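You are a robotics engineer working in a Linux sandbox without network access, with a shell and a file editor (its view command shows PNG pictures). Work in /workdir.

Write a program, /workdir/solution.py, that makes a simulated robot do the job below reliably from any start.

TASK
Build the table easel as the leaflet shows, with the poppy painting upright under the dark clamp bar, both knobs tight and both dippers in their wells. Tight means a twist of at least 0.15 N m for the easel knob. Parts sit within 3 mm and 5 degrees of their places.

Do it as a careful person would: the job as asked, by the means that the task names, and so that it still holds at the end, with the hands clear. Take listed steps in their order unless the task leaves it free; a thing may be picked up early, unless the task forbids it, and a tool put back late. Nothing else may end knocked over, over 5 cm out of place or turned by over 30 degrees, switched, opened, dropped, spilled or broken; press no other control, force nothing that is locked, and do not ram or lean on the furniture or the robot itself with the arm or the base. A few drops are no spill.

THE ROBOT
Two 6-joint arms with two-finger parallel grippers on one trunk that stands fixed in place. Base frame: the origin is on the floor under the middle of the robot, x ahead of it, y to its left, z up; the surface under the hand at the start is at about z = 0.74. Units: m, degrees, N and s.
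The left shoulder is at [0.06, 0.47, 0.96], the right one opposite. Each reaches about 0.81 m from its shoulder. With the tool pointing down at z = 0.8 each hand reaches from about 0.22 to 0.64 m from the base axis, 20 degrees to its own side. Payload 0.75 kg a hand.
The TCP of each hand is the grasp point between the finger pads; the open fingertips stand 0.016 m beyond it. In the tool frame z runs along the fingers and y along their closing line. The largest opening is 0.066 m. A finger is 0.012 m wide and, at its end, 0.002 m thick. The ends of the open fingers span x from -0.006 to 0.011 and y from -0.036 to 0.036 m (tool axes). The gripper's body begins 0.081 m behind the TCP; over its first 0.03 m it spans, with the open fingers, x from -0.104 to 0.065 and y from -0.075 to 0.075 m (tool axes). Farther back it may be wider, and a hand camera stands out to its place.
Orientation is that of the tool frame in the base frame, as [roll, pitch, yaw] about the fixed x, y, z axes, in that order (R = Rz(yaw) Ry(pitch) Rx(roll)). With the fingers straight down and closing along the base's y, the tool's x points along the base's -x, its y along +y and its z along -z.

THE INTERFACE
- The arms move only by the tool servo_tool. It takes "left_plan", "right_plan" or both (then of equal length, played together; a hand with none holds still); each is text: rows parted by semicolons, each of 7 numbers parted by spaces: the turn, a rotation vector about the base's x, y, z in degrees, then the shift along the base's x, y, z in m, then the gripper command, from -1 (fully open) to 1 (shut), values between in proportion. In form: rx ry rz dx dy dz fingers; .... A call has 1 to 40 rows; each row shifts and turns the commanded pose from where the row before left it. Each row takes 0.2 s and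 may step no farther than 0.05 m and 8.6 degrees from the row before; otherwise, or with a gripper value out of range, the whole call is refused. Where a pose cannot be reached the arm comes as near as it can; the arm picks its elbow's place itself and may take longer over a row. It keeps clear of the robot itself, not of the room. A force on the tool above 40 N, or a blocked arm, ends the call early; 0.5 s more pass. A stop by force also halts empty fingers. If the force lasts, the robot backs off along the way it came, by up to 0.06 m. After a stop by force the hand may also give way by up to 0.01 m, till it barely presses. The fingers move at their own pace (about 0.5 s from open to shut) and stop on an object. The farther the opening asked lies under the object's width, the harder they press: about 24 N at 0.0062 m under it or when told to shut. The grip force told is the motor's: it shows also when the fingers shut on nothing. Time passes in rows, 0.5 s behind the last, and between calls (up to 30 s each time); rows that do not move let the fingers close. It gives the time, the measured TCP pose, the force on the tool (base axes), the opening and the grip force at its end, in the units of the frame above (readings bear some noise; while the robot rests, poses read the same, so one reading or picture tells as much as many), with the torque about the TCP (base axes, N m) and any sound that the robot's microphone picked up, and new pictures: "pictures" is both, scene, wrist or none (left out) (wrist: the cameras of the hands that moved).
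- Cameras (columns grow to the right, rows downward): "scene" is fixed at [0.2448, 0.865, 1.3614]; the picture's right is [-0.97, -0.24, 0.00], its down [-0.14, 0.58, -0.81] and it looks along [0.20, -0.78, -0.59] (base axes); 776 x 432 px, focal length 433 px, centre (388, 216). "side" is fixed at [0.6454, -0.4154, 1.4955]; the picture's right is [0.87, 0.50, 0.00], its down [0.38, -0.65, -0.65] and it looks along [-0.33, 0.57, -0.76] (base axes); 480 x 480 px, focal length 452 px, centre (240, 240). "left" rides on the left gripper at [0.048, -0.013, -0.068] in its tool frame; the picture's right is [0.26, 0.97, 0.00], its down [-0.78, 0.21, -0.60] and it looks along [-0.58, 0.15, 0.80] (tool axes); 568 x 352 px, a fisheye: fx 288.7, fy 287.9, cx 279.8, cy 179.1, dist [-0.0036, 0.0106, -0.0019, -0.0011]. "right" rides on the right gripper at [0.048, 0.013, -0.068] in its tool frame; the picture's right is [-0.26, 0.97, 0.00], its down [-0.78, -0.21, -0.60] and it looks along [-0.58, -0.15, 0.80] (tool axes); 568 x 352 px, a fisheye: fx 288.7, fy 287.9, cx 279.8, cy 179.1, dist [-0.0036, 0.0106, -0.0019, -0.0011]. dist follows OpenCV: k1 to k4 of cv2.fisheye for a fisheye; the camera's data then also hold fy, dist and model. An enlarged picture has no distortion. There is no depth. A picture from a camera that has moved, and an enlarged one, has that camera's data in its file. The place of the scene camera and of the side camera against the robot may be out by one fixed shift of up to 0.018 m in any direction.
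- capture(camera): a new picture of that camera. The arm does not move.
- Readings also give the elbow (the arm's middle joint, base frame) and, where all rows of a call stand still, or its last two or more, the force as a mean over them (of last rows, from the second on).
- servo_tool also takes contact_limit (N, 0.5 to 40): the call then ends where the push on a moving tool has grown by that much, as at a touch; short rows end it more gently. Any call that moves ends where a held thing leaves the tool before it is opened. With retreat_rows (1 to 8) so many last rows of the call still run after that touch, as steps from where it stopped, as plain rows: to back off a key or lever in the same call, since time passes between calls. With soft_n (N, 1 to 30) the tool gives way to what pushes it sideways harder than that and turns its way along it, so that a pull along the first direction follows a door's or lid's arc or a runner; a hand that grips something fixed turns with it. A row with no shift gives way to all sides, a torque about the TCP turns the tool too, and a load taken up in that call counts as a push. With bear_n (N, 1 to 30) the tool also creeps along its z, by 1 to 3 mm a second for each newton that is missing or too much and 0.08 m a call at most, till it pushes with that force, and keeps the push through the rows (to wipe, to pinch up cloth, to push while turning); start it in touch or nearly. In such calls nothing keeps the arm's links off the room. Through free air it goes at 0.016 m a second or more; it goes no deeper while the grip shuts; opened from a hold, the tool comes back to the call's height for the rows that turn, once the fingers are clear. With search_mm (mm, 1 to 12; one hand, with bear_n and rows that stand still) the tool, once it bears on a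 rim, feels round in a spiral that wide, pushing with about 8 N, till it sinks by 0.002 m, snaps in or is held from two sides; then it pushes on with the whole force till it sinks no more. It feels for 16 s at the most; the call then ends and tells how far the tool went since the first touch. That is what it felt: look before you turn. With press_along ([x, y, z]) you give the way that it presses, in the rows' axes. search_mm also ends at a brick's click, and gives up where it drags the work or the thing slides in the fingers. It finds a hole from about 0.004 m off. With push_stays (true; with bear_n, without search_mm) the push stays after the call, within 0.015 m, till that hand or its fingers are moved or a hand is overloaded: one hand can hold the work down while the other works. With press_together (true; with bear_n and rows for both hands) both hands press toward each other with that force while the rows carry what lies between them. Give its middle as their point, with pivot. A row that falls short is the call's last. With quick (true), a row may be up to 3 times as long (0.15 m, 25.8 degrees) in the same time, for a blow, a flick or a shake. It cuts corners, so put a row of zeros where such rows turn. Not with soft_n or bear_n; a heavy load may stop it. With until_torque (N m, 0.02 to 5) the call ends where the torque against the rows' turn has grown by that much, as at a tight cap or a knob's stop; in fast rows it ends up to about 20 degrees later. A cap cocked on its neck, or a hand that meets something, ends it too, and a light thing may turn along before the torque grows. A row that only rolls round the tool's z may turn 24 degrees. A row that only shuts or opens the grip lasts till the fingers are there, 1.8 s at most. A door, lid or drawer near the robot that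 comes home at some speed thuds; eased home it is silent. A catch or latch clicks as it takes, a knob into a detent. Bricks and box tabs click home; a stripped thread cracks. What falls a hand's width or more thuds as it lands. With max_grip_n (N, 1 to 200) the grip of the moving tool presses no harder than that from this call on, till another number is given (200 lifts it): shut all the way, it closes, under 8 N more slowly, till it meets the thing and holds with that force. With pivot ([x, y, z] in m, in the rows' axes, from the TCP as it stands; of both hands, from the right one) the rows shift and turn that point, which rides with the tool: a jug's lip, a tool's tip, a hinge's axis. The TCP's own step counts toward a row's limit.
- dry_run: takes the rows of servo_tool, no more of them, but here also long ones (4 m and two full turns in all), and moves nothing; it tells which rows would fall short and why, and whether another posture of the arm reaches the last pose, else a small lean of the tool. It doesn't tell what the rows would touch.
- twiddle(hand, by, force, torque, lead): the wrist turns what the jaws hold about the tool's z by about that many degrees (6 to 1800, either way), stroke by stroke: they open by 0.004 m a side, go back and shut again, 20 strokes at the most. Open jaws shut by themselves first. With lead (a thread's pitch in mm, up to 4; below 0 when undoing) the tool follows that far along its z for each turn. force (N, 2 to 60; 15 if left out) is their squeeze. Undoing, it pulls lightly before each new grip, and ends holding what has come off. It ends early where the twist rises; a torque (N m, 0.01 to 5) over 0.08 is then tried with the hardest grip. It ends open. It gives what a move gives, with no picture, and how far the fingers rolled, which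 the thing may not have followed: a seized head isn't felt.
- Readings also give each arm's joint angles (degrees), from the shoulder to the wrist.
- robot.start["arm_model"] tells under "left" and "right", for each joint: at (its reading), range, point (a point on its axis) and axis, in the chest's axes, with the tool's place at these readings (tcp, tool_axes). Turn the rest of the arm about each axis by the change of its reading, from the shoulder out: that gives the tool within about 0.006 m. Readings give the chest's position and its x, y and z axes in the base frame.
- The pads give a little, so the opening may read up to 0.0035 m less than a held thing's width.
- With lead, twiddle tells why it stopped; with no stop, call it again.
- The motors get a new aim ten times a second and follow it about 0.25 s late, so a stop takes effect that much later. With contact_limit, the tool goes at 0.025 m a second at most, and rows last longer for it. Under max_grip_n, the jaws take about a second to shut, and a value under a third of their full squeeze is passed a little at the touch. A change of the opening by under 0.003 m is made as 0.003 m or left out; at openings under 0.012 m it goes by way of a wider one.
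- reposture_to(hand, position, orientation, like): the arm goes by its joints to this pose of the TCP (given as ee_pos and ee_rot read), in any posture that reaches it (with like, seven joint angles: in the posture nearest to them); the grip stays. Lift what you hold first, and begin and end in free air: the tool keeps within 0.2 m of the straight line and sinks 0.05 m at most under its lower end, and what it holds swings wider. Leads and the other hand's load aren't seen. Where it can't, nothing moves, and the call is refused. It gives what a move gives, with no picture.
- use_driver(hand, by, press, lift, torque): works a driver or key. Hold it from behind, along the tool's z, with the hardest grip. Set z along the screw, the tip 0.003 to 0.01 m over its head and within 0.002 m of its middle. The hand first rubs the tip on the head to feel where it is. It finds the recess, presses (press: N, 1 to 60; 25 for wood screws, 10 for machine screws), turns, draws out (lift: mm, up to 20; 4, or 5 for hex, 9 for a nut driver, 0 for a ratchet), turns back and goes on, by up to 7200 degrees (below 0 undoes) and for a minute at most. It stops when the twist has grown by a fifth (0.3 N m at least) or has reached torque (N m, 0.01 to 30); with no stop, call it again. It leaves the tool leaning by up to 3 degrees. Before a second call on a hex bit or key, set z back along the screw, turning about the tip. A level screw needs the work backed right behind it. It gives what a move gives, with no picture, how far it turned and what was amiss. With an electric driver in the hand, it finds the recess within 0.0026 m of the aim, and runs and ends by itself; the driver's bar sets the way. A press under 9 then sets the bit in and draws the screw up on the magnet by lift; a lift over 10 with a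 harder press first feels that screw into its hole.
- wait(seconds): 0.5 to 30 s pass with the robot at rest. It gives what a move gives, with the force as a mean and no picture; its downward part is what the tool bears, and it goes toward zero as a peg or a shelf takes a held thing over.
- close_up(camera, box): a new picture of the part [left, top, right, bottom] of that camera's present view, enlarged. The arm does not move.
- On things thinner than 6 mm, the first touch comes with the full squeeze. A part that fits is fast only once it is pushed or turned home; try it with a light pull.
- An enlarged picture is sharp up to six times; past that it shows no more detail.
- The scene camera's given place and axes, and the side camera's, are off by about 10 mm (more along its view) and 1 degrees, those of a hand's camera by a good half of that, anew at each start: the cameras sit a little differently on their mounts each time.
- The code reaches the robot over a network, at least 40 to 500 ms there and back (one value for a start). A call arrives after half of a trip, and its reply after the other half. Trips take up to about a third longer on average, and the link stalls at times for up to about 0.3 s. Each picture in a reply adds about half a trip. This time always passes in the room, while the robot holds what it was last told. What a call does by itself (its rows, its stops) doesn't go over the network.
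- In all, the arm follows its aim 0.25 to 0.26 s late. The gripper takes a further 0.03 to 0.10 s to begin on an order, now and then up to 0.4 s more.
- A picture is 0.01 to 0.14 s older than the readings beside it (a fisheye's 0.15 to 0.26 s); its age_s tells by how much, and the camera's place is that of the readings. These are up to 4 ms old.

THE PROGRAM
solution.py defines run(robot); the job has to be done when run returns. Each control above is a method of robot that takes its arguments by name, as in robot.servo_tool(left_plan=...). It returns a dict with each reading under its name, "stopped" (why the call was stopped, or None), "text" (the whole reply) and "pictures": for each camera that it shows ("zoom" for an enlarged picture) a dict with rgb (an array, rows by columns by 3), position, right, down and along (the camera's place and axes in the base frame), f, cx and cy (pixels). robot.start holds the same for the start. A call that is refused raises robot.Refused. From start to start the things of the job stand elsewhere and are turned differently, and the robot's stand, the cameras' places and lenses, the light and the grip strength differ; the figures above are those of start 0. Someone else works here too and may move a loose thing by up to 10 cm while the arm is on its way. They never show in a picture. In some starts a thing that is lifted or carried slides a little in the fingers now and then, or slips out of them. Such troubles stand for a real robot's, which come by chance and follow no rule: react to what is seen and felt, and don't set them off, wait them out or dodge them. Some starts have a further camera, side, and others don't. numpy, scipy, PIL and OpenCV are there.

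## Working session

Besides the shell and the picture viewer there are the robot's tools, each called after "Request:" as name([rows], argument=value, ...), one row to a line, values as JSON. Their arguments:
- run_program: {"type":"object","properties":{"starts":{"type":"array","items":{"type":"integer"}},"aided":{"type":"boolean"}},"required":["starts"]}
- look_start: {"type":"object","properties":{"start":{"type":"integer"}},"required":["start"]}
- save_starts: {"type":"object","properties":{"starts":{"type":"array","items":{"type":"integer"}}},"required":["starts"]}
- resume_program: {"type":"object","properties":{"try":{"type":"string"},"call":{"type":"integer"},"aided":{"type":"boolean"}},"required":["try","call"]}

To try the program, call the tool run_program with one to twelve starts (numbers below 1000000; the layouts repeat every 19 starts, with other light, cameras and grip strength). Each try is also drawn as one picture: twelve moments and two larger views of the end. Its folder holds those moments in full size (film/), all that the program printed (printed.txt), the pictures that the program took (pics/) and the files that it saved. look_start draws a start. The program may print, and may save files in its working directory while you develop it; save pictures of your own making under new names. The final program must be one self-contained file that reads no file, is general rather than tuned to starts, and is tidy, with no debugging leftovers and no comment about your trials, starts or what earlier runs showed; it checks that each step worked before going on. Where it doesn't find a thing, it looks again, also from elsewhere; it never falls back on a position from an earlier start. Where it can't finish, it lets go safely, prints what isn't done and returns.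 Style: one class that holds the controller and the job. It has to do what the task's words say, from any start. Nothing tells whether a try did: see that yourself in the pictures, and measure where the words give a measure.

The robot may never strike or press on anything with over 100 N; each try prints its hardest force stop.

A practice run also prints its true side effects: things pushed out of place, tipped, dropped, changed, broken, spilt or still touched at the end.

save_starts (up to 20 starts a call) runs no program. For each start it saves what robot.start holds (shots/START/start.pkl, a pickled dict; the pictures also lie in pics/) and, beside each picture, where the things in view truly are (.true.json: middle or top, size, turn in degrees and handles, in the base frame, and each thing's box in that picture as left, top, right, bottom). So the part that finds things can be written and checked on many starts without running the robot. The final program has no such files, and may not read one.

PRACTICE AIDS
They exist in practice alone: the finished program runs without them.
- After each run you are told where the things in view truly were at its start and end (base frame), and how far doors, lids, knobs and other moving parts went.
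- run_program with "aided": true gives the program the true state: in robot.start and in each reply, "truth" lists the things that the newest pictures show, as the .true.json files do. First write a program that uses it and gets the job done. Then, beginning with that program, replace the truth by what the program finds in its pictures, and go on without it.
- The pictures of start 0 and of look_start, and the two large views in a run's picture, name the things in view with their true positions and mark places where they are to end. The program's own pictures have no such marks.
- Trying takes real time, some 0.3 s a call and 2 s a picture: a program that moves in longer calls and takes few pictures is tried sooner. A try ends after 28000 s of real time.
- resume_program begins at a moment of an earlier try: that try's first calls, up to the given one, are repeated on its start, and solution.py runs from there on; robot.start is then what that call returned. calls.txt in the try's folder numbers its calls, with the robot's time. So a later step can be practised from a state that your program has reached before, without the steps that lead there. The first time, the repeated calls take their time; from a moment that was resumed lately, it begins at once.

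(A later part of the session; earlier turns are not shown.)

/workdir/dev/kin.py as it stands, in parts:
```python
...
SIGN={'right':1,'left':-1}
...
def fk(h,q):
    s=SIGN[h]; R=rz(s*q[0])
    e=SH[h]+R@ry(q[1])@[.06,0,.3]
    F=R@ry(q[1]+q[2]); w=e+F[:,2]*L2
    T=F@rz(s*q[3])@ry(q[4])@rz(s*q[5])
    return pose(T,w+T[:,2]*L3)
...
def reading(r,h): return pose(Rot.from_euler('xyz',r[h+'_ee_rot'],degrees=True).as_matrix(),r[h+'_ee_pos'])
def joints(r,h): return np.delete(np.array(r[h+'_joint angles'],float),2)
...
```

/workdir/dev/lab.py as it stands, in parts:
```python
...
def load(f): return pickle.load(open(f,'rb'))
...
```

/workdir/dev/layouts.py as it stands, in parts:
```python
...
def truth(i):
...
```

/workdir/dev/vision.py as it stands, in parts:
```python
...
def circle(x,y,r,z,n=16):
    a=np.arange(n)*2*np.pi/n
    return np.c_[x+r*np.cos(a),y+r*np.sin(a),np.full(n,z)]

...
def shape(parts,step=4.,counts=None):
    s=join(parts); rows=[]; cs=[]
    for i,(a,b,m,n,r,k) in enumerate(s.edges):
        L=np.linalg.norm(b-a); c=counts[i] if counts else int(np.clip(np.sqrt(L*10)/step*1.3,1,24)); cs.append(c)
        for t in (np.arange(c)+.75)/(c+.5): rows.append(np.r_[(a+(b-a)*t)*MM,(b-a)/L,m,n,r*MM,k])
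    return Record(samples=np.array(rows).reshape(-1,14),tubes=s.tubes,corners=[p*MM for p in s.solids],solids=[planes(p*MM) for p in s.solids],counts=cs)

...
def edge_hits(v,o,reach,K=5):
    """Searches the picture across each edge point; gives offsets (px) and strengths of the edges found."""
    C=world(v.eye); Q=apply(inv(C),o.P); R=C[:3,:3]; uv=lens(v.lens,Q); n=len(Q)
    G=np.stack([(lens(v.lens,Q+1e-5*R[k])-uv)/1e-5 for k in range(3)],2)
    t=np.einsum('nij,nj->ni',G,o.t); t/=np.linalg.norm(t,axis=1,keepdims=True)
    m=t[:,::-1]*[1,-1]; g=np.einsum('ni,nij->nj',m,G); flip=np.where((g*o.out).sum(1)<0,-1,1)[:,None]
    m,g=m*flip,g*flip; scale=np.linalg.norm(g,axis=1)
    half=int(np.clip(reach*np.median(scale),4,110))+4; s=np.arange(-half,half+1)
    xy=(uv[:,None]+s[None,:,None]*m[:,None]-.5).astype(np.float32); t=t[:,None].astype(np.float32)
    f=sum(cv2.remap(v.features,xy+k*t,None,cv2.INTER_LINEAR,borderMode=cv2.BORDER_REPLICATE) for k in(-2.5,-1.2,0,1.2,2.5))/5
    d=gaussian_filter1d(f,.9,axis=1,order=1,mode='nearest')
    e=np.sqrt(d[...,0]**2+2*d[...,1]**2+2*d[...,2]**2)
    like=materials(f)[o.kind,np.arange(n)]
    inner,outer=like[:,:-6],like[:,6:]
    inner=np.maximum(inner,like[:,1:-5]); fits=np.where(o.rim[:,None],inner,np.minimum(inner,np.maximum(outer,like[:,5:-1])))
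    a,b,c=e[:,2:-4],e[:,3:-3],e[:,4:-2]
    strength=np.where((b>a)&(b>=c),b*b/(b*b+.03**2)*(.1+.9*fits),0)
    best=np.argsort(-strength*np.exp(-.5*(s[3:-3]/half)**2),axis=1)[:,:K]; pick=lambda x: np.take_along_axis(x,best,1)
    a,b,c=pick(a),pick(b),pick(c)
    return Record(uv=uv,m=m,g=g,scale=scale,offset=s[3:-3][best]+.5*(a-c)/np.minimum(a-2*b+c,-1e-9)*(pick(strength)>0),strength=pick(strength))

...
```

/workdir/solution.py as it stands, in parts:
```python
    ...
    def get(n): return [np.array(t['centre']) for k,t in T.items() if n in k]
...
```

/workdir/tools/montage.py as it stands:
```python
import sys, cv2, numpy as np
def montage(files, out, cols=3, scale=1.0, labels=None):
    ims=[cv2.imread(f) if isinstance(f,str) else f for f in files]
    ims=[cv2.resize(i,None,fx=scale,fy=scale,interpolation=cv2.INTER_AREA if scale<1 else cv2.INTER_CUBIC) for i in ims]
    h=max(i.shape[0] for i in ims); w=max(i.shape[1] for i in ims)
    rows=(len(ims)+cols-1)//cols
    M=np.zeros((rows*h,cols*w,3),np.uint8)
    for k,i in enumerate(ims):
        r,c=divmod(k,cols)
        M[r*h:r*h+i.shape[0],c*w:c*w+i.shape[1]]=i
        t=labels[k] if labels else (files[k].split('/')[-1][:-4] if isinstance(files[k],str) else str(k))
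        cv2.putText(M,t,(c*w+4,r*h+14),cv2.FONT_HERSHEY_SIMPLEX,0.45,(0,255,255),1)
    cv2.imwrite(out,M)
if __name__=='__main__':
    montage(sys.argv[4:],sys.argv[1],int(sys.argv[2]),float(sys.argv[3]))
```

View /workdir/start0/pics/000_scene.png

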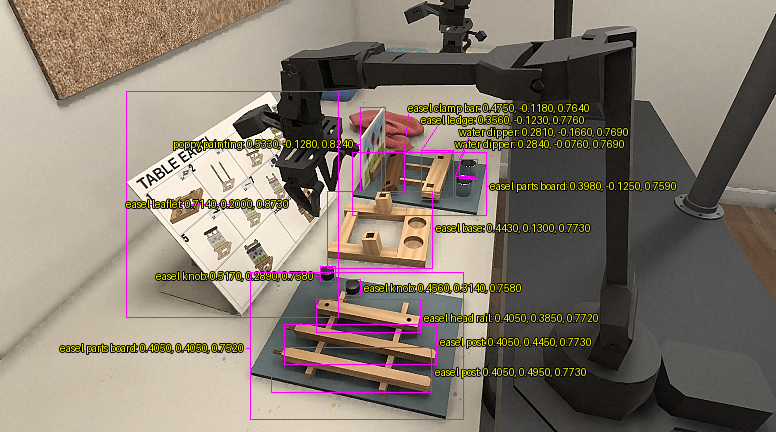

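View /workdir/start0/pics/000_side.png

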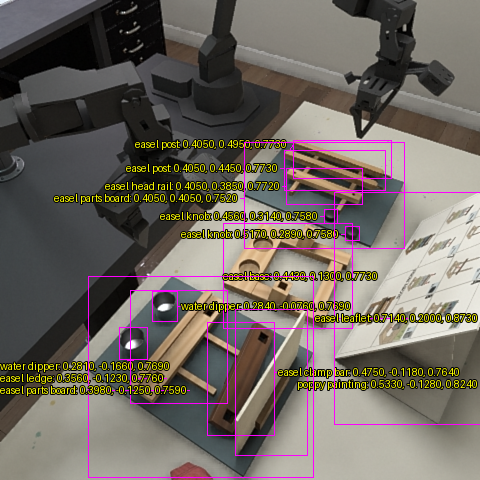

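```bash
cd /workdir; ls runs/006_start8 | grep -v png | head -70 | tr '\n' ' '; python3 -c "
import pickle
p=pickle.load(open('runs/006_start8/020_left_cal.pkl','rb'))
print({k:v for k,v in p.items() if k!='rgb'})
"; cat dev/cal1.py dev/cal2.py; head -20 runs/006_start8/calls.txt | cut -c1-200
```

```text
001_right_fing.pkl 002_right_fing.pkl 003_right_fing.pkl 004_right_fing.pkl 005_left_fing.pkl 006_left_fing.pkl 007_left_fing.pkl 008_left_fing.pkl 009_left_cal.pkl 010_left_cal.pkl 011_left_cal.pkl 012_left_cal.pkl 013_left_cal.pkl 014_left_cal.pkl 015_left_cal.pkl 016_left_cal.pkl 017_left_cal.pkl 018_left_cal.pkl 019_left_cal.pkl 020_left_cal.pkl 021_left_cal.pkl 022_left_cal.pkl 023_left_cal.pkl 024_left_cal.pkl 025_left_cal.pkl 026_left_cal.pkl 027_left_cal.pkl 028_left_cal.pkl 029_left_cal.pkl 030_left_cal.pkl 031_right_cal.pkl 032_right_cal.pkl 033_right_cal.pkl 034_right_cal.pkl 035_right_cal.pkl 036_right_cal.pkl 037_right_cal.pkl 038_right_cal.pkl 039_right_cal.pkl 040_right_cal.pkl 041_right_cal.pkl 042_right_cal.pkl 043_right_cal.pkl 044_right_cal.pkl 045_right_cal.pkl 046_right_cal.pkl 047_right_cal.pkl 048_right_cal.pkl 049_right_cal.pkl 050_right_cal.pkl 051_right_cal.pkl 052_right_cal.pkl calls.txt film pics printed.txt solution.py truth.pk {'position': array([0.4121, 0.3638, 1.0318]), 'right': array([ 0.2693,  0.7443, -0.6111]), 'down': array([ 0.9566, -0.1333,  0.2592]), 'along': array([ 0.1114, -0.6544, -0.7479]), 'f': 288.7, 'cx': 279.8, 'cy': 179.1, 'fy': 287.9, 'dist': array([-0.0036,  0.0106, -0.0019, -0.0011]), 'model': 'fisheye', 'age_s': 0.181, 'cam': 'left', 'state': {'stopped': None, 'time_s': 81.8, 'left_ee_pos': [0.4206, 0.309, 0.9693], 'left_ee_rot': [-139.2, -4.2, 137.7], 'left_force': [-8.1, -0.3, -1.9], 'left_mean force': [-8.11, 0.93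, -1.33], 'left_ft_torque': [-0.02, -0.12, 0.12], 'left_gripper_width': 0.0661, 'left_grasp_force': 0.0, 'left_joint angles': [9.0, 24.0, 0.0, 83.5, 31.5, 99.3, -34.2], 'left_elbow': [0.2339, 0.443, 1.2101], 'right_ee_pos': [0.4542, -0.472, 1.1162], 'right_ee_rot': [179.1, 9.2, 179.9], 'right_force': [1.4, -0.4, 0.5], 'right_mean force': [0.89, -0.06, -0.03], 'right_ft_torque': [0.02, 0.02, 0.0], 'right_gripper_width': 0.0658, 'right_grasp_force': 0.0, 'right_joint angles': [-0.8, 1.5, 0.0, 77.9, 1.1, 91.4, -0.7], 'right_elbow': [0.1269, -0.4709, 1.2579], "left joints allow a turn about the tool's z of": [140.0, -210.0], 'chest position': [0.0, -0.0, 0.9602], 'chest axes': [[1.0, 0.0, 0.0], [0.0, 1.0, 0.0], [0.0, 0.0, 1.0]], 'truth': [{'name': 'easel base', 'centre': [0.473, 0.043, 0.773], 'size': [0.182, 0.21, 0.066], 'yaw': -89.0, 'tilt': 0, 'foot_top_z': [0.74, 0.806]}, {'name': 'easel post', 'centre': [0.415, 0.436, 0.773], 'size': [0.016, 0.016, 0.26], 'yaw': -91.0, 'tilt': 90, 'foot_top_z': [0.765, 0.781]}, {'name': 'water dipper', 'centre': [0.291, -0.11, 0.769], 'size': [0.043, 0.042, 0.04], 'yaw': 129.0, 'tilt': 0, 'foot_top_z': [0.749, 0.789]}, {'name': 'easel post', 'centre': [0.414, 0.386, 0.773], 'size': [0.016, 0.016, 0.26], 'yaw': -91.0, 'tilt': 90, 'foot_top_z': [0.765, 0.781]}, {'name': 'water dipper', 'centre': [0.304, -0.203, 0.769], 'size': [0.043, 0.042, 0.04], 'yaw': 99.0, 'tilt': 0, 'foot_top_z': [0.749, 0.789]}, {'name': 'easel ledge', 'centre': [0.369, -0.214, 0.776], 'size': [0.22, 0.046, 0.022], 'yaw': -89.0, 'tilt': 0, 'foot_top_z': [0.765, 0.787]}, {'name': 'poppy painting', 'centre': [0.546, -0.212, 0.824], 'size': [0.2, 0.004, 0.15], 'yaw': -89.0, 'tilt': 0, 'foot_top_z': [0.749, 0.899]}, {'name': 'easel clamp bar', 'centre': [0.447, -0.213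, 0.771], 'size': [0.19, 0.04, 0.027], 'yaw': -89.0, 'tilt': 0, 'foot_top_z': [0.758, 0.785]}, {'name': 'easel head rail', 'centre': [0.413, 0.326, 0.772], 'size': [0.184, 0.024, 0.014], 'yaw': -1.0, 'tilt': 0, 'foot_top_z': [0.765, 0.779]}, {'name': 'easel knob', 'centre': [0.428, 0.174, 0.749], 'size': [0.028, 0.028, 0.018], 'yaw': 68.0, 'tilt': 0, 'foot_top_z': [0.74, 0.758]}, {'name': 'easel knob', 'centre': [0.522, 0.256, 0.758], 'size': [0.028, 0.028, 0.018], 'yaw': -91.0, 'tilt': 0, 'foot_top_z': [0.749, 0.767]}, {'name': 'easel parts board', 'centre': [0.413, 0.346, 0.752], 'size': [0.24, 0.32, 0.025], 'yaw': -91.0, 'tilt': 0, 'foot_top_z': [0.74, 0.765]}, {'name': 'red painting shirt', 'centre': [0.562, -0.487, 0.762], 'corners': [[0.443, -0.507, 0.764], [0.51, -0.579, 0.746], [0.697, -0.51, 0.773], [0.499, -0.37, 0.747]], 'top_z': 0.803, 'own_corners': [[0.542, -0.529, 0.741], [0.576, -0.494, 0.762], [0.495, -0.571, 0.743], [0.636, -0.519, 0.741]], 'lies_open': 0.24, 'neck': [0.484, -0.387, 0.744]}, {'name': 'easel leaflet', 'centre': [0.715, 0.002, 0.873], 'size': [0.42, 0.193, 0.265], 'yaw': -96.0, 'tilt': 0, 'foot_top_z': [0.74, 1.005]}]}}
import glob,time
from lab import *
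from shapes import *
from shapefit import *
sys.path.insert(0,'/workdir/tools'); from montage import montage
def build(p,counts={}):
    return {k:shape(finger_parts(s,Record(**p)),2.,counts=counts.get(k)) for k,s in(('fingerA',1),('fingerB',-1))}
P=dict(x0=-1.5,x1=9.5,y0=0,y1=2,z=16,X0=-21.5,X1=20.5,Y0=3.8,Y1=23)
S=build(P)
out={};ims=[]
for st in (10,11,8):
  for h in SIGN:
    V=[];allb=[]
    ps=[load(f) for f in sorted(glob.glob(f'/workdir/runs/006_start{st}/*{h}_fing.pkl'))][:3]
    M=inv(reading(ps[0]['state'],h))@campose(ps[0]); eye=node('eye',M)
    for p in ps:
        w=p['state'][h+'_gripper_width']
        fs=[node(k,pose(None,[0,s*w/2,0]),None,S[k]) for k,s in(('fingerA',1),('fingerB',-1))]
        for f in fs: f.kind=f.name
        v=view(p,eye); v.fs=fs; V.append(v)
    r=fit(V[:1],V[0].fs,[(eye,play(.6,4))],V[0].fs,10*MM,60)
    E=inv(M)@eye.T; print(st,h,match(r),np.round(rvec(E[:3,:3])/D,2),np.round((eye.T-M)[:3,3]*1000,1),np.round(M[:3,3]*1000,1))
    out[st,h]=(M,eye,V); ims.append(draw(r,V[0]))
import shapefit as sf
o0=sf.outline
sf.outline=lambda b,v,bl: o0(b,v,bl) if any(b is f for f in v.fs) else Record(P=[])
VV=[v for M,e,V in out.values() for v in V]; bodies=[f for v in VV for f in v.fs]
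P,r=shapefit(VV,bodies,[(e,play(.4,3)) for M,e,V in out.values()],build,P,['x0','y0','y1','X0','X1','Y0','Y1'],[(3*MM,.4*MM),(2*MM,.3*MM),(1*MM,.2*MM),(1*MM,.2*MM)],lambda v:v.fs,2.)
for (st,h),(M,eye,V) in out.items():
    E=inv(M)@eye.T; print(st,h,np.round(rvec(E[:3,:3])/D,2),np.round((eye.T-M)[:3,3]*1000,1),np.round(eye.T[:3,3]*1000,1),np.round(rvec(eye.T[:3,:3])/D,2))
pickle.dump({k:(v[0],v[1].T) for k,v in out.items()},open('mounts.pkl','wb'))
montage([draw(r,v) for v in VV[:6]],'/workdir/view/a.png',3,.8)
import glob,time
from lab import *
from shapes import *
S=make_shapes(); mounts=pickle.load(open('mounts.pkl','rb')); data={}
for st in (10,11,8):
    bodies=truth_bodies(load(f'/workdir/runs/006_start{st}/truth.pk'),S); V=[]
    for f in sorted(glob.glob(f'/workdir/runs/006_start{st}/*cal.pkl')):
        p=load(f); h=p['cam']; tool=node('tool',reading(p['state'],h)); eye=node('eye',mounts[st,h][1],tool)
        v=view(p,eye,(.12,.03)); v.tool=tool; v.h=h
        v.fs=[node(k,pose(None,[0,s*.033,0]),tool,S[k]) for k,s in(('fingerA',1),('fingerB',-1))]
        r=fit([v],bodies,[(tool,play(2.5,6))],bodies+v.fs,30*MM,40); r=fit([v],bodies,[(tool,play(2.5,6))],bodies+v.fs,6*MM)
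        v.m=match(r)
        if v.m[1]>.55: V.append(v)
        else: print('bad',f,v.m)
    for it in range(2):
        fs=[f for v in V for f in v.fs]
        import vision; o0=vision.outline
        vision.outline=lambda b,v,bl:o0(b,v,bodies+v.fs)
        r=fit(V,bodies,[(v.tool,play(1,3)) for v in V]+[(b,play([.1,.5,.1],[.5,.1,.5]) if b.name=='post' else play([0,0,.4],[.4,.4,0])) for b in bodies],bodies,3*MM)
        vision.outline=o0
    print(st,match(r),len(V))
    data[st]=[(v.h,joints(v.lens['state'],v.h),reading(v.lens['state'],v.h),v.tool.T,v.lens['state'][v.h+'_force'],r.cov[6*i:6*i+6,6*i:6*i+6],campose(v.lens)) for i,v in enumerate(V)]
pickle.dump(data,open('caldata.pkl','wb'))
1 1.0 s servo_tool
2 1.1 s close_up
3 2.6 s servo_tool
4 2.7 s close_up
5 4.2 s servo_tool
6 4.4 s close_up
7 5.9 s servo_tool
8 6.0 s close_up
9 7.7 s servo_tool
10 8.8 s servo_tool
11 8.9 s close_up
12 10.5 s servo_tool
13 10.6 s close_up
14 12.1 s servo_tool
15 12.3 s close_up
16 13.7 s servo_tool
17 13.9 s close_up
18 15.6 s servo_tool
19 18.6 s servo_tool
20 20.9 s servo_tool
```

```bash
cd /workdir; python3 tools/montage.py view/scenes.png 4 0.5 $(for i in 1 2 3 4 5 6 7 8 9 10 11 12 13 14 15 16; do echo shots/$i/pics/000_scene.png; done)
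```

```text
(no output)
```

View /workdir/view/scenes.png

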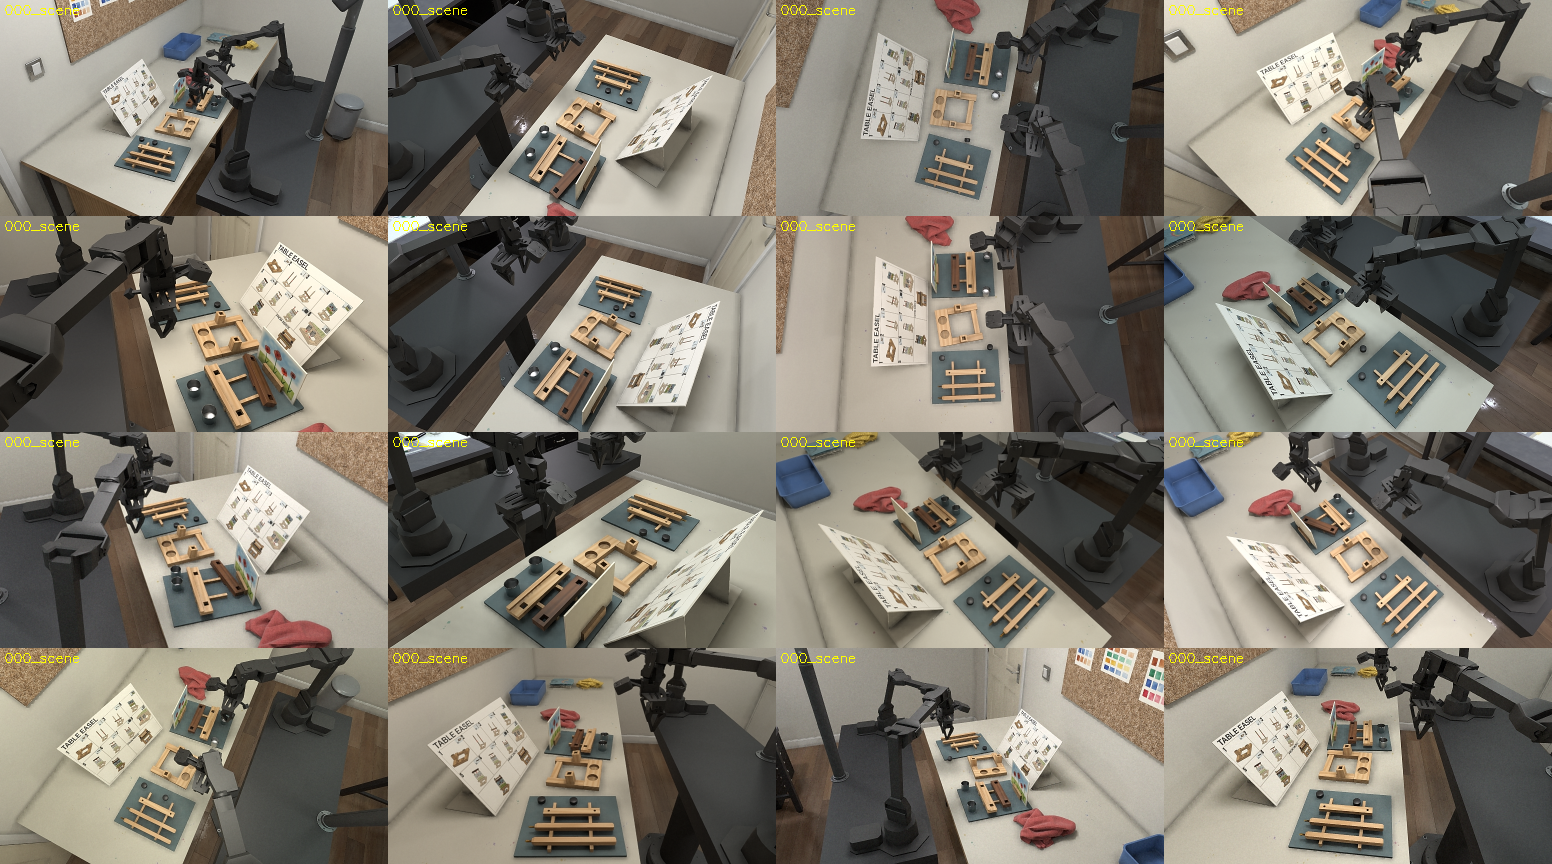

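```bash
cd /workdir; python3 - <<'E'
import sys; sys.path.insert(0,'dev')
from lab import *
np.set_printoptions(suppress=True,precision=4,linewidth=200)
for i in (0,1,2,7,13,18):
    s=load(f'shots/{i}/start.pkl')
    print(i,[np.round((fk(h,joints(s,h))-reading(s,h))[:3,3]*1000,1) for h in SIGN], s['chest position'],[joints(s,h) for h in SIGN])
print(s['arm_model']['left'])
print(s.keys())
E
```

```text
0 [array([0.2, 0.5, 0.1]), array([ 0.5, -0.7,  0.6])] [-0.0, -0.0001, 0.9601] [array([52.6, 20.2, 64.5,  0. , 96. , 52.5]), array([15.6, 16.4, 81.1,  0.1, 83.1, 15.5])]
1 [array([ 0.2,  0.2, -0.1]), array([-0.1, -0.7, -0.1])] [0.0001, 0.0001, 0.9598] [array([52.9, 21.8, 70.5,  0. , 88.5, 52.8]), array([38.4, -2.1, 95.3,  0. , 87.5, 38.2])]
2 [array([ 0. ,  0.8, -0.1]), array([ 0.4, -0.4,  0.2])] [-0.0001, 0.0, 0.96] [array([52.6, 20.1, 69.2,  0. , 91.5, 52.4]), array([40.5,  8.1, 93.4,  0. , 79.1, 40.5])]
7 [array([ 0.2,  0.2, -0.2]), array([ 0. , -0.5, -0.4])] [0.0001, -0.0001, 0.9599] [array([50.2,  7.4, 78.1,  0. , 95.3, 50.1]), array([60.8, 19.1, 63.8,  0. , 97.9, 60.7])]
13 [array([ 0.3, -0.1,  0.5]), array([ 0.5, -0.2, -0.5])] [0.0001, -0.0, 0.9598] [array([41.5, 10.5, 79.9, -0.2, 90.1, 41.4]), array([53.1, 22.6, 64.8, -0.1, 93.3, 53.1])]
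18 [array([-0.2,  0.5, -0.6]), array([ 0.3, -0.2,  0.2])] [-0.0001, 0.0, 0.9599] [array([54.8, 30.2, 58.1,  0. , 92.5, 54.6]), array([22.3, 11.9, 83.9,  0. , 84.9, 22.1])]
{'at': [22.28, 11.94, 0.0, 83.89, 0.02, 84.93, 22.05], 'range': [[-175.0, 175.0], [-104.0, 70.0], [0.0, 0.0], [2.0, 178.0], [-175.0, 175.0], [-105.0, 126.0], [-175.0, 175.0]], 'point': [[0.06, 0.47, -0.048], [0.06, 0.47, 0.0], [0.06, 0.47, 0.0], [0.1713, 0.4244, 0.2812], [0.3555, 0.349, 0.2609], [0.4475, 0.3113, 0.2507], [0.4462, 0.3118, 0.146]], 'axis': [[0.0, 0.0, -1.0], [0.3791, 0.9254, 0.0], [0.0, 0.0, 0.0], [0.3791, 0.9254, 0.0], [-0.9206, 0.3771, 0.1016], [0.379, 0.9254, -0.0003], [0.0124, -0.0047, 0.9999]], 'slides': [False, False, False, False, False, False, False], 'tcp': [0.4451, 0.3122, 0.051], 'tool_axes': [[-0.9999, 0.003, 0.0116], [0.0031, 1.0, 0.0047], [-0.0116, 0.0047, -0.9999]]}
dict_keys(['stopped', 'text', 'time_s', 'left_ee_pos', 'left_ee_rot', 'left_force', 'left_ft_torque', 'left_gripper_width', 'left_grasp_force', 'left_joint angles', 'left_elbow', 'right_ee_pos', 'right_ee_rot', 'right_force', 'right_ft_torque', 'right_gripper_width', 'right_grasp_force', 'right_joint angles', 'right_elbow', 'chest position', 'chest axes', 'pictures', 'arm_model'])
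```

```bash
mkdir -p /workdir/src; cd /workdir/src
cat > 10_geometry.py <<'E'
"""Builds the table easel: posts, ledge, painting, clamp bar, head rail, knobs and dippers.

Lengths are in millimetres and angles in degrees; a pose is a 4 x 4 matrix. A Kalman filter holds
the poses of the parts and the errors of the arms and cameras. It is fed by laying the edges of the
parts' models on those in the pictures. Grips and paths are planned against the same models.
"""
from itertools import product
from types import SimpleNamespace as Record

import cv2
import numpy as np
from scipy.ndimage import gaussian_filter1d
from scipy.spatial.transform import Rotation

DEG = np.pi / 180
X, Y, Z = np.eye(3)


# ---------------------------------------------------------------- poses

def unit(v):
    return v / (np.linalg.norm(v, axis=-1, keepdims=True) + 1e-12)


def pose(rotation, place):
    T = np.zeros(np.broadcast_shapes(np.shape(rotation)[:-2], np.shape(place)[:-1]) + (4, 4))
    T[..., :3, :3], T[..., :3, 3], T[..., 3, 3] = rotation, place, 1
    return T


def shift(x=0., y=0., z=0.):
    return pose(np.eye(3), np.stack(np.broadcast_arrays(x, y, z), -1))


def turn(axis, degrees):
    angle = np.asarray(degrees)[..., None, None] * DEG
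    K = np.cross(np.eye(3), axis)
    return pose(np.eye(3) + np.sin(angle) * K + (1 - np.cos(angle)) * (K @ K), np.zeros(3))


def inverse(T):
    back = np.swapaxes(T[..., :3, :3], -1, -2)
    return pose(back, -(back @ T[..., :3, 3:])[..., 0])


def apply(T, points):
    return np.asarray(points) @ np.swapaxes(T[..., :3, :3], -1, -2) + (T[..., None, :3, 3] if T.ndim > 2 else T[:3, 3])


def twist(change):
    """The pose for a rotation vector (degrees) and a shift."""
    return pose(cv2.Rodrigues(np.asarray(change[:3], float) * DEG)[0], change[3:])


def untwist(T):
    return np.r_[Rotation.from_matrix(T[:3, :3]).as_rotvec(degrees=True), T[:3, 3]]


def step_between(A, B):
    """The turn and the shift, in base axes, that lead from pose A to pose B."""
    return untwist(pose(B[:3, :3] @ A[:3, :3].T, B[:3, 3] - A[:3, 3]))


def blend(A, B, share):
    step = step_between(A, B) * share
    return pose(twist(step)[:3, :3] @ A[:3, :3], A[:3, 3] + step[3:])


def adjoint(T):
    """Takes a small twist from the frame T into the frame that T is given in."""
    R = T[:3, :3]
    return np.block([[R, np.zeros((3, 3))], [np.cross(np.eye(3), T[:3, 3]) @ R * DEG, R]])


def spread(turning=0., shifting=0., pivot=(0, 0, 0)):
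    """The covariance of a pose that may be off by so much about and along its axes."""
    A = adjoint(shift(*pivot))
    return A @ np.diag(np.r_[np.broadcast_to(turning, 3), np.broadcast_to(shifting, 3)] ** 2.) @ A.T


def heading(direction):
    return np.arctan2(direction[..., 1], direction[..., 0]) / DEG


def wrap(degrees):
    return (degrees + 180) % 360 - 180


def grid(*axes):
    return [a.ravel() for a in np.meshgrid(*axes, indexing='ij')]


# ---------------------------------------------------------------- arms

HANDS = ('left', 'right')
OTHER = {'left': 'right', 'right': 'left'}
SENSE = {'left': np.array([-1, 1, 1, -1, 1, -1]), 'right': np.ones(6)}
SHOULDER = {'left': shift(60, 470, 960), 'right': shift(60, -470, 960)}
ELBOW_OFFSET, UPPER_ARM, FOREARM, HAND_LENGTH = 60., 300., 300., 199.7
JOINT_LOW = np.array([-175, -104, 2, -175, -105, -175])
JOINT_HIGH = np.array([175, 70, 178, 175, 126, 175])
FULL_OPENING = 66.


def links(hand, q):
    """The poses, from the shoulder, of the upper arm, the forearm, the wrist and the tool."""
    q = np.moveaxis(q * SENSE[hand], -1, 0)
    upper = turn(Z, q[0]) @ turn(Y, q[1])
    fore = upper @ shift(ELBOW_OFFSET, 0, UPPER_ARM) @ turn(Y, q[2])
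    wrist = fore @ shift(z=FOREARM) @ turn(Z, q[3]) @ turn(Y, q[4])
    return upper, fore, wrist, wrist @ turn(Z, q[5]) @ shift(z=HAND_LENGTH)


def joint_twists(hand, q):
    """Columns: the twist, in the shoulder's frame, for one degree of each joint."""
    upper, fore, wrist, _ = links(hand, q)
    axes = np.array([Z, upper[:3, 1], fore[:3, 1], fore[:3, 2], wrist[:3, 1], wrist[:3, 2]]) * SENSE[hand][:, None]
    points = np.array([link[:3, 3] for link in (upper, upper, fore, wrist, wrist, wrist)])
    return np.c_[axes, np.cross(points, axes) * DEG].T


def solve_arm(hand, T):
    """Joint angles for tool poses given from the shoulder, with the wrist either way (last axis but one),
    and how much nearer than the arm's full length the wrist stays."""
    wrist = T[..., :3, 3] - HAND_LENGTH * T[..., :3, 2]
    upper, distance = np.hypot(ELBOW_OFFSET, UPPER_ARM), np.linalg.norm(wrist, axis=-1)
    bend = np.arccos(np.clip((distance ** 2 - upper ** 2 - FOREARM ** 2) / (2 * upper * FOREARM), -1, 1))
    pitch = np.arccos(wrist[..., 2] / distance) - np.arctan2(FOREARM * np.sin(bend), upper + FOREARM * np.cos(bend))
    crook = np.arctan2(ELBOW_OFFSET, UPPER_ARM)
    waist = heading(wrist)
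    W = turn(Y, -(pitch + bend) / DEG) @ turn(Z, -waist) @ T
    q = [np.stack([waist * DEG, pitch - crook, bend + crook, np.arctan2(s * W[..., 1, 2], s * W[..., 0, 2]),
                   s * np.arccos(np.clip(W[..., 2, 2], -1, 1)), np.arctan2(s * W[..., 2, 1], -s * W[..., 2, 0])], -1)
         for s in (1, -1)]
    return np.stack(q, -2) / DEG * SENSE[hand], upper + FOREARM - distance


def read_pose(reply, hand):
    rotation = Rotation.from_euler('xyz', reply[hand + '_ee_rot'], degrees=True).as_matrix()
    return pose(rotation, np.multiply(reply[hand + '_ee_pos'], 1000))


def read_joints(reply, hand):
    """The joint angles of a reply, refined by its tool pose."""
    q = np.delete(np.array(reply[hand + '_joint angles'], float), 2)
    tool = links(hand, q)[3]
    weight = np.array([1, 1, 1, .5, .5, .5])
    J = adjoint(inverse(tool)) @ joint_twists(hand, q) * weight[:, None]
    miss = untwist(inverse(SHOULDER[hand] @ tool) @ read_pose(reply, hand)) * weight
    return q + np.linalg.solve(J.T @ J + np.eye(6), J.T @ miss)


E
cat > 20_shapes.py <<'E'
# ---------------------------------------------------------------- models of the things

ANY, WOOD, BOARD, BLACK = range(4)
TABLE_HEIGHT = 740.
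BOARD_TOP, RACK_TOP = 9., 25.
POST_X, POST_LENGTH, STUD_TIP, SOCKET_DEPTH = 75., 240., 260., 40.
MAST = shift(0, 12.4, 63.1) @ turn(X, -10)    # between the sockets' mouths, z along the posts
WELLS = shift([-35, 35], -74.2, 10)
LEDGE_THICKNESS, PAINTING_HEIGHT, HEAD_THICKNESS = 14., 150., 14.
UNDERSIDE = [(0, k) for k in range(4)]
TOPSIDE = [(1, k) for k in range(4)]


def rectangle(x0, x1, y0, y1, z):
    return np.array([[x0, y0, z], [x1, y0, z], [x1, y1, z], [x0, y1, z]], float)


def square(half, z, x=0):
    return rectangle(x - half, x + half, -half, half, z)


def piece(solids=(), edges=(), tubes=()):
    """Solids have eight corners; an edge has two ends, the normals of its two faces, a bevel and a material."""
    return Record(solids=list(solids), edges=list(edges), tubes=list(tubes))


def joined(pieces):
    return piece(*(sum((getattr(p, key) for p in pieces), []) for key in ('solids', 'edges', 'tubes')))


def placed(part, T):
    R = T[:3, :3]
    return piece([apply(T, s) for s in part.solids],
                 [(apply(T, a), apply(T, b), R @ m, R @ n, *rest) for a, b, m, n, *rest in part.edges])


def prism(rings, material=WOOD, bevel=0., skip=()):
    """A body through level rectangles. Skip names edges to leave out: (ring, side), or a corner."""
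    rings = np.array(rings)
    after = np.roll(rings, -1, 1)
    sides = unit(np.cross(after[:-1] - rings[:-1], rings[1:] - rings[:-1]))
    faces = np.concatenate([[[-Z] * 4], sides, [[Z] * 4]])
    edges = [(rings[i, k], after[i, k], faces[i, k], faces[i + 1, k], bevel, material)
             for i, k in product(range(len(rings)), range(4)) if (i, k) not in skip]
    edges += [(rings[i, k], rings[i + 1, k], sides[i, k - 1], sides[i, k], bevel, material)
              for i, k in product(range(len(sides)), range(4)) if k not in skip]
    return piece(np.concatenate([rings[:-1], rings[1:]], 1), edges)


def block(x0, x1, y0, y1, z0, z1, material=WOOD, bevel=1., skip=()):
    return prism([rectangle(x0, x1, y0, y1, z0), rectangle(x0, x1, y0, y1, z1)], material, bevel, skip)


def bulk(*extent):
    return piece(block(*extent).solids)


def mouth(ring):
    return piece(edges=[(a, b, Z, unit(np.cross(Z, b - a)), 0., WOOD) for a, b in zip(ring, np.roll(ring, -1, 0))])


def hoop(centre, radius, up, outward, material=WOOD, count=24):
    axes = turn(Z, np.arange(count) * 360 / count)[:, :3, :3]
    return piece(edges=[(centre + radius * R[:, 0] - .01 * R[:, 1], centre + radius * R[:, 0] + .01 * R[:, 1],
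                         up * Z, outward * R[:, 0], 0., material) for R in axes])


def tube(radius, z0, z1, material):
    half = (radius - .2) / np.sqrt(2)
    core = np.r_[square(half, z0), square(half, z1)]
    return piece([core, apply(turn(Z, 45), core)], tubes=[(radius, z0, z1, material)])


def finger(side):
    def ring(x0, x1, y0, y1, z):
        return rectangle(x0, x1, *sorted([side * y0, side * y1]), z)
    return [prism([ring(-19.1, 18.5, 5, 23.9, -34), ring(-1.45, 8.5, 0, 1.6, 16)], BLACK, skip=UNDERSIDE),
            piece([np.r_[ring(-31, 32, 5, 26, -48), ring(-22, 21, 4, 23, -34.5)],
                   np.r_[ring(-31, 32, 5, 26, -74), ring(-31, 32, 5, 26, -48)]])]


def palm(side):
    return [bulk(-35, 35, -77, 77, -103, -74), bulk(-35, 20, -22, 22, -142, -103), bulk(-116, -35, -23, 23, -142, -98),
            bulk(20, 70, 13 * side - 14, 13 * side + 14, -103, -69), bulk(-30, 30, -30, 30, -225, -142)]


def easel_base():
    parts = [block(-91, 91, -105, -44.2, 2, 22, bevel=0),
             block(-59, 59, 71.7, 97.8, 2, 17.5, skip=[(0, 1), (0, 3), (1, 1), (1, 3), 0, 1, 2, 3])]
    for side, well in zip((-1, 1), WELLS):
        socket = joined([block(-15.6, 15.6, -15.6, 15.6, -50, 0), mouth(square(8.15, 0))])
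        parts += [block(POST_X * side - 16, POST_X * side + 16, -44.2, 104.6, 2, 22, skip=[(0, 0), (1, 0), 0, 1]),
                  hoop(np.r_[well[:2, 3], 22], 21.55, 1, -1), placed(socket, MAST @ shift(POST_X * side))]
    return parts


def model(pieces):
    """Joins the pieces and spreads sample points over their edges."""
    whole, samples = joined(pieces), []
    for a, b, m, n, bevel, material in whole.edges:
        length = np.linalg.norm(b - a)
        count = int(np.clip(np.sqrt(length), 1, 24))
        samples += [np.r_[a + (b - a) * (k + .75) / (count + .5), (b - a) / length, m, n, bevel, material]
                    for k in range(count)]
    return Record(samples=np.reshape(samples, (-1, 14)), tubes=whole.tubes, solids=np.array(whole.solids))


SLAB = block(-120, 120, -160, 160, 2, BOARD_TOP, BOARD)
MODELS = {kind: model(pieces) for kind, pieces in {
    'base': easel_base(),
    'post': [prism([square(6, 0), square(8, 4), square(8, 235), square(5.5, POST_LENGTH)]), tube(3, 241, 257, ANY)],
    'ledge': [block(-110, 110, -30, 16.2, 0, LEDGE_THICKNESS, skip=[(1, 0)]),
              block(-110, 110, -30, -16.2, LEDGE_THICKNESS, 21.8, skip=UNDERSIDE),
              mouth(square(8.7, LEDGE_THICKNESS, -POST_X)), mouth(square(8.7, LEDGE_THICKNESS, POST_X))],
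    'painting': [block(-100, 100, -2, 2, 0, PAINTING_HEIGHT, ANY, 0)],
    'clamp bar': [block(-95, 95, -24, 16.2, 0, 19.8), block(-25, 25, -24, -16, -7, 0, skip=TOPSIDE),
                  mouth(square(8.7, 19.8, -POST_X)), mouth(square(8.7, 19.8, POST_X))],
    'head rail': [block(-92, 92, -12, 12, 0, HEAD_THICKNESS)]
    + [hoop(np.array([x, 0, HEAD_THICKNESS]), 3.75, 1, -1, count=12) for x in (-POST_X, POST_X)],
    'knob': [tube(13.8, 1.7, 17.2, BLACK), hoop(1.7 * Z, 13.8, -1, 1, BLACK), hoop(17.2 * Z, 13.8, 1, 1, BLACK)],
    'dipper': [tube(20, 0, 38, ANY), hoop(0 * Z, 20, -1, 1, ANY), hoop(39.5 * Z, 21, 1, 1, ANY)],
    'left board': [SLAB] + [block(-110, 49, y - 5.2, y + 5.2, BOARD_TOP, 25.2, skip=UNDERSIDE) for y in (-60, 60)],
    'right board': [SLAB, block(-50, 50, 122.6, 147.4, BOARD_TOP, 39, skip=UNDERSIDE)]
    + [block(x - 5.2, x + 5.2, -65.2, 59.6, BOARD_TOP, 25.2, skip=UNDERSIDE) for x in (-40, 40)],
    'finger+': finger(1), 'finger-': finger(-1), 'left palm': palm(-1), 'right palm': palm(1),
    'upper arm': [bulk(-30, 30, -35, 35, -30, UPPER_ARM + 25), bulk(-30, 90, -35, 35, UPPER_ARM - 30, UPPER_ARM + 30)],
    'forearm': [bulk(-25, 25, -35, 35, -25, FOREARM + 20)],
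}.items()}


# ---------------------------------------------------------------- solids

FACES = np.array([[0, 3, 2, 1], [4, 5, 6, 7], [0, 1, 5, 4], [1, 2, 6, 5], [2, 3, 7, 6], [3, 0, 4, 7]])
EDGES = np.array([[0, 1], [1, 2], [0, 4], [2, 6]])


def carried(T, solids):
    """The solids at one pose or at many."""
    return apply(T, solids.reshape(-1, 3)).reshape(T.shape[:-2] + solids.shape)


def face_normals(solids):
    corners = solids[:, FACES]
    return unit(np.cross(corners[:, :, 2] - corners[:, :, 0], corners[:, :, 3] - corners[:, :, 1]))


def hidden(points, eye, solids):
    """Which points a solid hides from the eye."""
    normals = face_normals(solids)
    levels = (normals * solids[:, FACES[:, 0]]).sum(-1)
    near = (points @ normals.reshape(-1, 3).T).reshape(len(points), -1, 6) - levels
    far = normals @ eye - levels
    share = near / np.where(np.abs(near - far) < 1e-9, 1e-9, near - far)
    enter = np.where(near > 0, np.where(far > 0, 2, share), 0).max(-1)
    leave = np.where((near <= 0) & (far > 0), share, 1).min(-1)
    return (enter < leave).any(-1)


def clearance(moving, fixed, enough=30.):
    """For each set of moving solids, their least gap to the fixed ones; below zero where they overlap."""
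    low, high = moving.min(2)[:, :, None], moving.max(2)[:, :, None]
    apart = np.maximum(fixed.min(1) - high, low - fixed.max(1)).max(-1)
    gaps, pairs = np.full(len(moving), enough), np.argwhere(apart < enough)
    for start in range(0, len(pairs), 2000):
        case, i, j = pairs[start:start + 2000].T
        A, B = moving[case, i], fixed[j]
        a, b = (S[:, EDGES[:, 1]] - S[:, EDGES[:, 0]] for S in (A, B))
        axes = np.concatenate([face_normals(A), face_normals(B), unit(np.cross(a[:, :, None], b[:, None])).reshape(-1, 16, 3)], 1)
        a, b = A @ axes.transpose(0, 2, 1), B @ axes.transpose(0, 2, 1)
        gap = np.maximum(a.min(1) - b.max(1), b.min(1) - a.max(1))
        np.minimum.at(gaps, case, np.where(np.abs(axes).sum(-1) > .9, gap, -np.inf).max(1))
    return gaps


E
cat > 30_vision.py <<'E'
# ---------------------------------------------------------------- pictures

def camera_pose(picture):
    return pose(np.c_[picture['right'], picture['down'], picture['along']], np.multiply(picture['position'], 1000))


def pixels(picture, points):
    """Where points given in the camera's frame show in the picture."""
    if picture.get('model') == 'fisheye':
        radius = np.hypot(points[..., :1], points[..., 1:2]) + 1e-9
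        angle = np.arctan2(radius, points[..., 2:])
        bent = angle * np.polyval([*picture['dist'][::-1], 1], angle ** 2)
        return points[..., :2] * bent / radius * [picture['f'], picture['fy']] + [picture['cx'], picture['cy']]
    return points[..., :2] / np.maximum(points[..., 2:], 1e-3) * picture['f'] + [picture['cx'], picture['cy']]


def in_frame(picture, points, border=4):
    uv = pixels(picture, points)
    return (points[..., 2] > 10) & np.all((uv > border) & (uv < np.subtract(picture['rgb'].shape[1::-1], border)), -1)


def colours(picture):
    """Log brightness, red over blue and red over green."""
    logs = np.log(picture['rgb'].astype(np.float32) + 20)
    return np.dstack([logs.mean(2), logs[..., 0] - logs[..., 2], logs[..., 0] - logs[..., 1]])


def table_tint(picture):
    """The colour cast of the pale surfaces, which is mostly that of the table."""
    tones = colours(picture)[::3, ::3].reshape(-1, 3)
    tones = tones[picture['rgb'][::3, ::3].max(2).ravel() < 250]
    pale = tones[tones[:, 0] > np.percentile(tones[:, 0], 90) - .25]
    return np.float32([0, *np.median(pale[:, 1:], 0)])


def ramp(value, zero, one):
    return np.clip((value - zero) / (one - zero), 0, 1)


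def likeness(tones):
    """How much the tones look like each material."""
    light, warmth = tones[..., 0], tones[..., 1]
    return np.stack([np.ones_like(light), ramp(warmth, .06, .22), ramp(warmth, 0, -.08),
                     ramp(light, 5, 4.5) * ramp(warmth, .25, .12)])


def outline(body, picture, eye, blockers):
    """The model's edge points that the picture shows. The eye's pose and the blockers are in the model's frame."""
    points, along, m, n, bevel, material = np.split(body.samples, [3, 6, 9, 12, 13], 1)
    ray = unit(eye[:3, 3] - points)
    least, most = np.sort([(m * ray).sum(1), (n * ray).sum(1)], 0)
    outward = unit(np.cross(along, ray))
    outward *= np.where((outward * (m + n)).sum(1, keepdims=True) < 0, -1, 1)
    rim = (least <= 0)[:, None]
    rows = np.c_[points + bevel * (np.where(rim, outward, unit(m + n)) - m - n), points + .4 * unit(m + n),
                 along, outward, rim, material]
    rows = rows[(most > .02) & (rim[:, 0] | (least > .12)) & (np.abs((along * ray).sum(1)) < .97)]
    for radius, z0, z1, material in body.tubes:
        distance = np.hypot(*eye[:2, 3])
        if distance > max(2 * radius, .2 * abs(eye[2, 3])):
            sides = turn(Z, heading(eye[:3, 3]) + np.array([1, -1]) * np.arccos(radius / distance) / DEG)[:, :3, 0]
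            rows = np.r_[rows, [np.r_[radius * side + z * Z, (radius + .4) * side + z * Z, Z, side, 1, material]
                                for side, z in product(sides, np.linspace(z0 + 1, z1 - 1, 6))]]
    rows = rows[in_frame(picture, apply(inverse(eye), rows[:, :3]))]
    if len(rows):
        rows = rows[~hidden(rows[:, 3:6], eye[:3, 3], blockers)]
    seen = apply(inverse(eye), rows[:, :3])
    uv = pixels(picture, seen)
    slope = np.stack([(pixels(picture, seen + .01 * axis) - uv) / .01 for axis in eye[:3, :3]], 2)
    tangent = unit(np.einsum('nij,nj->ni', slope, rows[:, 6:9]))
    normal = tangent[:, ::-1] * [1, -1]
    normal *= np.where(np.einsum('ni,nij,nj->n', normal, slope, rows[:, 9:12]) < 0, -1, 1)[:, None]
    gradient = np.einsum('ni,nij->nj', normal, slope)
    return Record(uv=uv, tangent=tangent, normal=normal, scale=np.linalg.norm(gradient, axis=1), rim=rows[:, 12] > 0,
                  material=rows[:, 13].astype(int), slopes=np.c_[np.cross(rows[:, :3], gradient) * DEG, gradient])


def edges_across(tones, line, reach):
    """The offsets (pixels) and strengths of the five best edges across each point of an outline."""
    steps = np.arange(-reach - 4, reach + 5)
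    uv = (line.uv[:, None] + steps[:, None] * line.normal[:, None] - .5).astype(np.float32)
    tangent = line.tangent[:, None].astype(np.float32)
    strips = np.mean([cv2.remap(tones, uv + k * tangent, None, cv2.INTER_LINEAR, borderMode=cv2.BORDER_REPLICATE)
                      for k in (-2.5, -1.2, 0, 1.2, 2.5)], 0)
    change = np.sqrt(gaussian_filter1d(strips, .9, axis=1, order=1, mode='nearest') ** 2 @ [1, 2, 2])
    like = likeness(strips)[line.material, np.arange(len(uv))]
    inside, outside = np.maximum(like[:, :-6], like[:, 1:-5]), np.maximum(like[:, 6:], like[:, 5:-1])
    fitting = np.where(line.rim[:, None], inside, np.minimum(inside, outside))
    before, peak, after = change[:, 2:-4], change[:, 3:-3], change[:, 4:-2]
    strength = np.where((peak > before) & (peak >= after), peak ** 2 / (peak ** 2 + .03 ** 2) * (.1 + .9 * fitting), 0)
    offset = steps[3:-3] + np.clip(.5 * (before - after) / np.minimum(before - 2 * peak + after, -1e-9), -1, 1)
    best = np.argsort(-strength * np.exp(-.5 * (steps[3:-3] / steps[-1]) ** 2), axis=1)[:, :5]
    return np.take_along_axis(offset, best, 1), np.take_along_axis(strength, best, 1)


def pull_onto_edges(slopes, scale, offset, strength, guess, tries, widths):
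    """Moves each try (in standard deviations, from the guess) onto the edges and gives the best."""
    noise = ((.4 * scale) ** 2 + .6) * max(1, len(scale) / 40)
    for width in widths:
        miss = offset - ((tries - guess) @ slopes.T)[..., None]
        weight = strength * np.exp(-.5 * (miss / np.maximum(width * scale, .8)[:, None]) ** 2)
        total = weight.sum(2) + .15
        stiffness = (slopes.T * (weight.sum(2) / total / noise)[:, None]) @ slopes + np.eye(6)
        pull = ((weight * miss).sum(2) / total / noise) @ slopes - tries
        tries = tries + np.linalg.solve(stiffness, pull[..., None])[..., 0]
    best = np.argmax(np.log(total).sum(1) - (tries ** 2).sum(1))
    return tries[best], np.linalg.inv(stiffness[best]), weight[best].max(1) > .2


E
cat > 40_head.py <<'E'
# ---------------------------------------------------------------- the job

VIEW_NOISE = spread(.05, .1)
DRIFT = spread(.12, .4)


class EaselBuilder:
    """Holds what is believed about the scene, the control of the arms and the steps of the job."""

    def __init__(self, robot):
        self.robot = robot
        self.random = np.random.default_rng(0)
        self.frames, self.covariance = {}, np.zeros((0, 0))
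        self.arms, self.lenses, self.tints = {}, dict(robot.start['pictures']), {}
        self.add('table', None, shift(z=TABLE_HEIGHT), spread([.1, .1, 0], [0, 0, 2]))
        for hand in HANDS:
            start = read_pose(robot.start, hand)
            self.arms[hand] = Record(offsets=np.zeros(6), read=read_joints(robot.start, hand), aim=start, load=None,
                                     opening=FULL_OPENING, asked=FULL_OPENING)
            self.add(hand + ' shoulder', None, SHOULDER[hand], spread(.4, 5))
            self.add(hand + ' flange', hand + ' shoulder', np.eye(4), spread(1.2, 2.5))
            self.add(hand + ' drift', hand + ' flange', np.eye(4), DRIFT)
            self.add(hand, hand + ' drift', np.eye(4), spread(.3, 1), hand + ' palm')
            self.add(hand + ' camera', hand, inverse(start) @ camera_pose(self.lenses[hand]), spread(.5, 4))
            for finger_name in ('finger+', 'finger-'):
                self.add(f'{hand} {finger_name}', hand, np.eye(4), spread(0, [0, .2, 0]), finger_name)
        self.fixed_cameras = [name for name in self.lenses if name not in HANDS]
        for name in self.fixed_cameras:
            self.add(name + ' camera', None, camera_pose(self.lenses[name]), spread(.8, [12, 12, 18]))
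        self.note(robot.start)

E
cat > 50_belief.py <<'E'
    # ------------------------------------------------------------ belief

    def add(self, name, parent, T, doubt, kind=None):
        """Enters a frame, or enters it anew, with an error that is independent of all others."""
        if name in self.frames:
            slot, kind = self.frames[name].slot, kind or self.frames[name].kind
        else:
            slot = slice(len(self.covariance), len(self.covariance) + 6)
            self.covariance = np.pad(self.covariance, (0, 6))
        self.frames[name] = Record(parent=parent, T=T, slot=slot, kind=kind)
        self.covariance[slot] = self.covariance[:, slot] = 0
        self.covariance[slot, slot] = doubt

    def lineage(self, name):
        return [name] + self.lineage(self.frames[name].parent) if name else []

    def place(self, name):
        frame = self.frames[name]
        return self.place(frame.parent) @ frame.T if frame.parent else frame.T

    def relative(self, name, origin):
        return inverse(self.place(origin)) @ self.place(name)

    def joints(self, hand):
        return self.arms[hand].read + self.arms[hand].offsets

    def sensitivity(self, name, origin):
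        """How the errors of all frames move one frame, in its own axes, against another."""
        J = np.zeros((6, len(self.covariance)))
        ours, theirs = set(self.lineage(name)), set(self.lineage(origin))
        for link in ours ^ theirs:
            frame = self.frames[link]
            if link.endswith('flange'):
                hand = link.split()[0]
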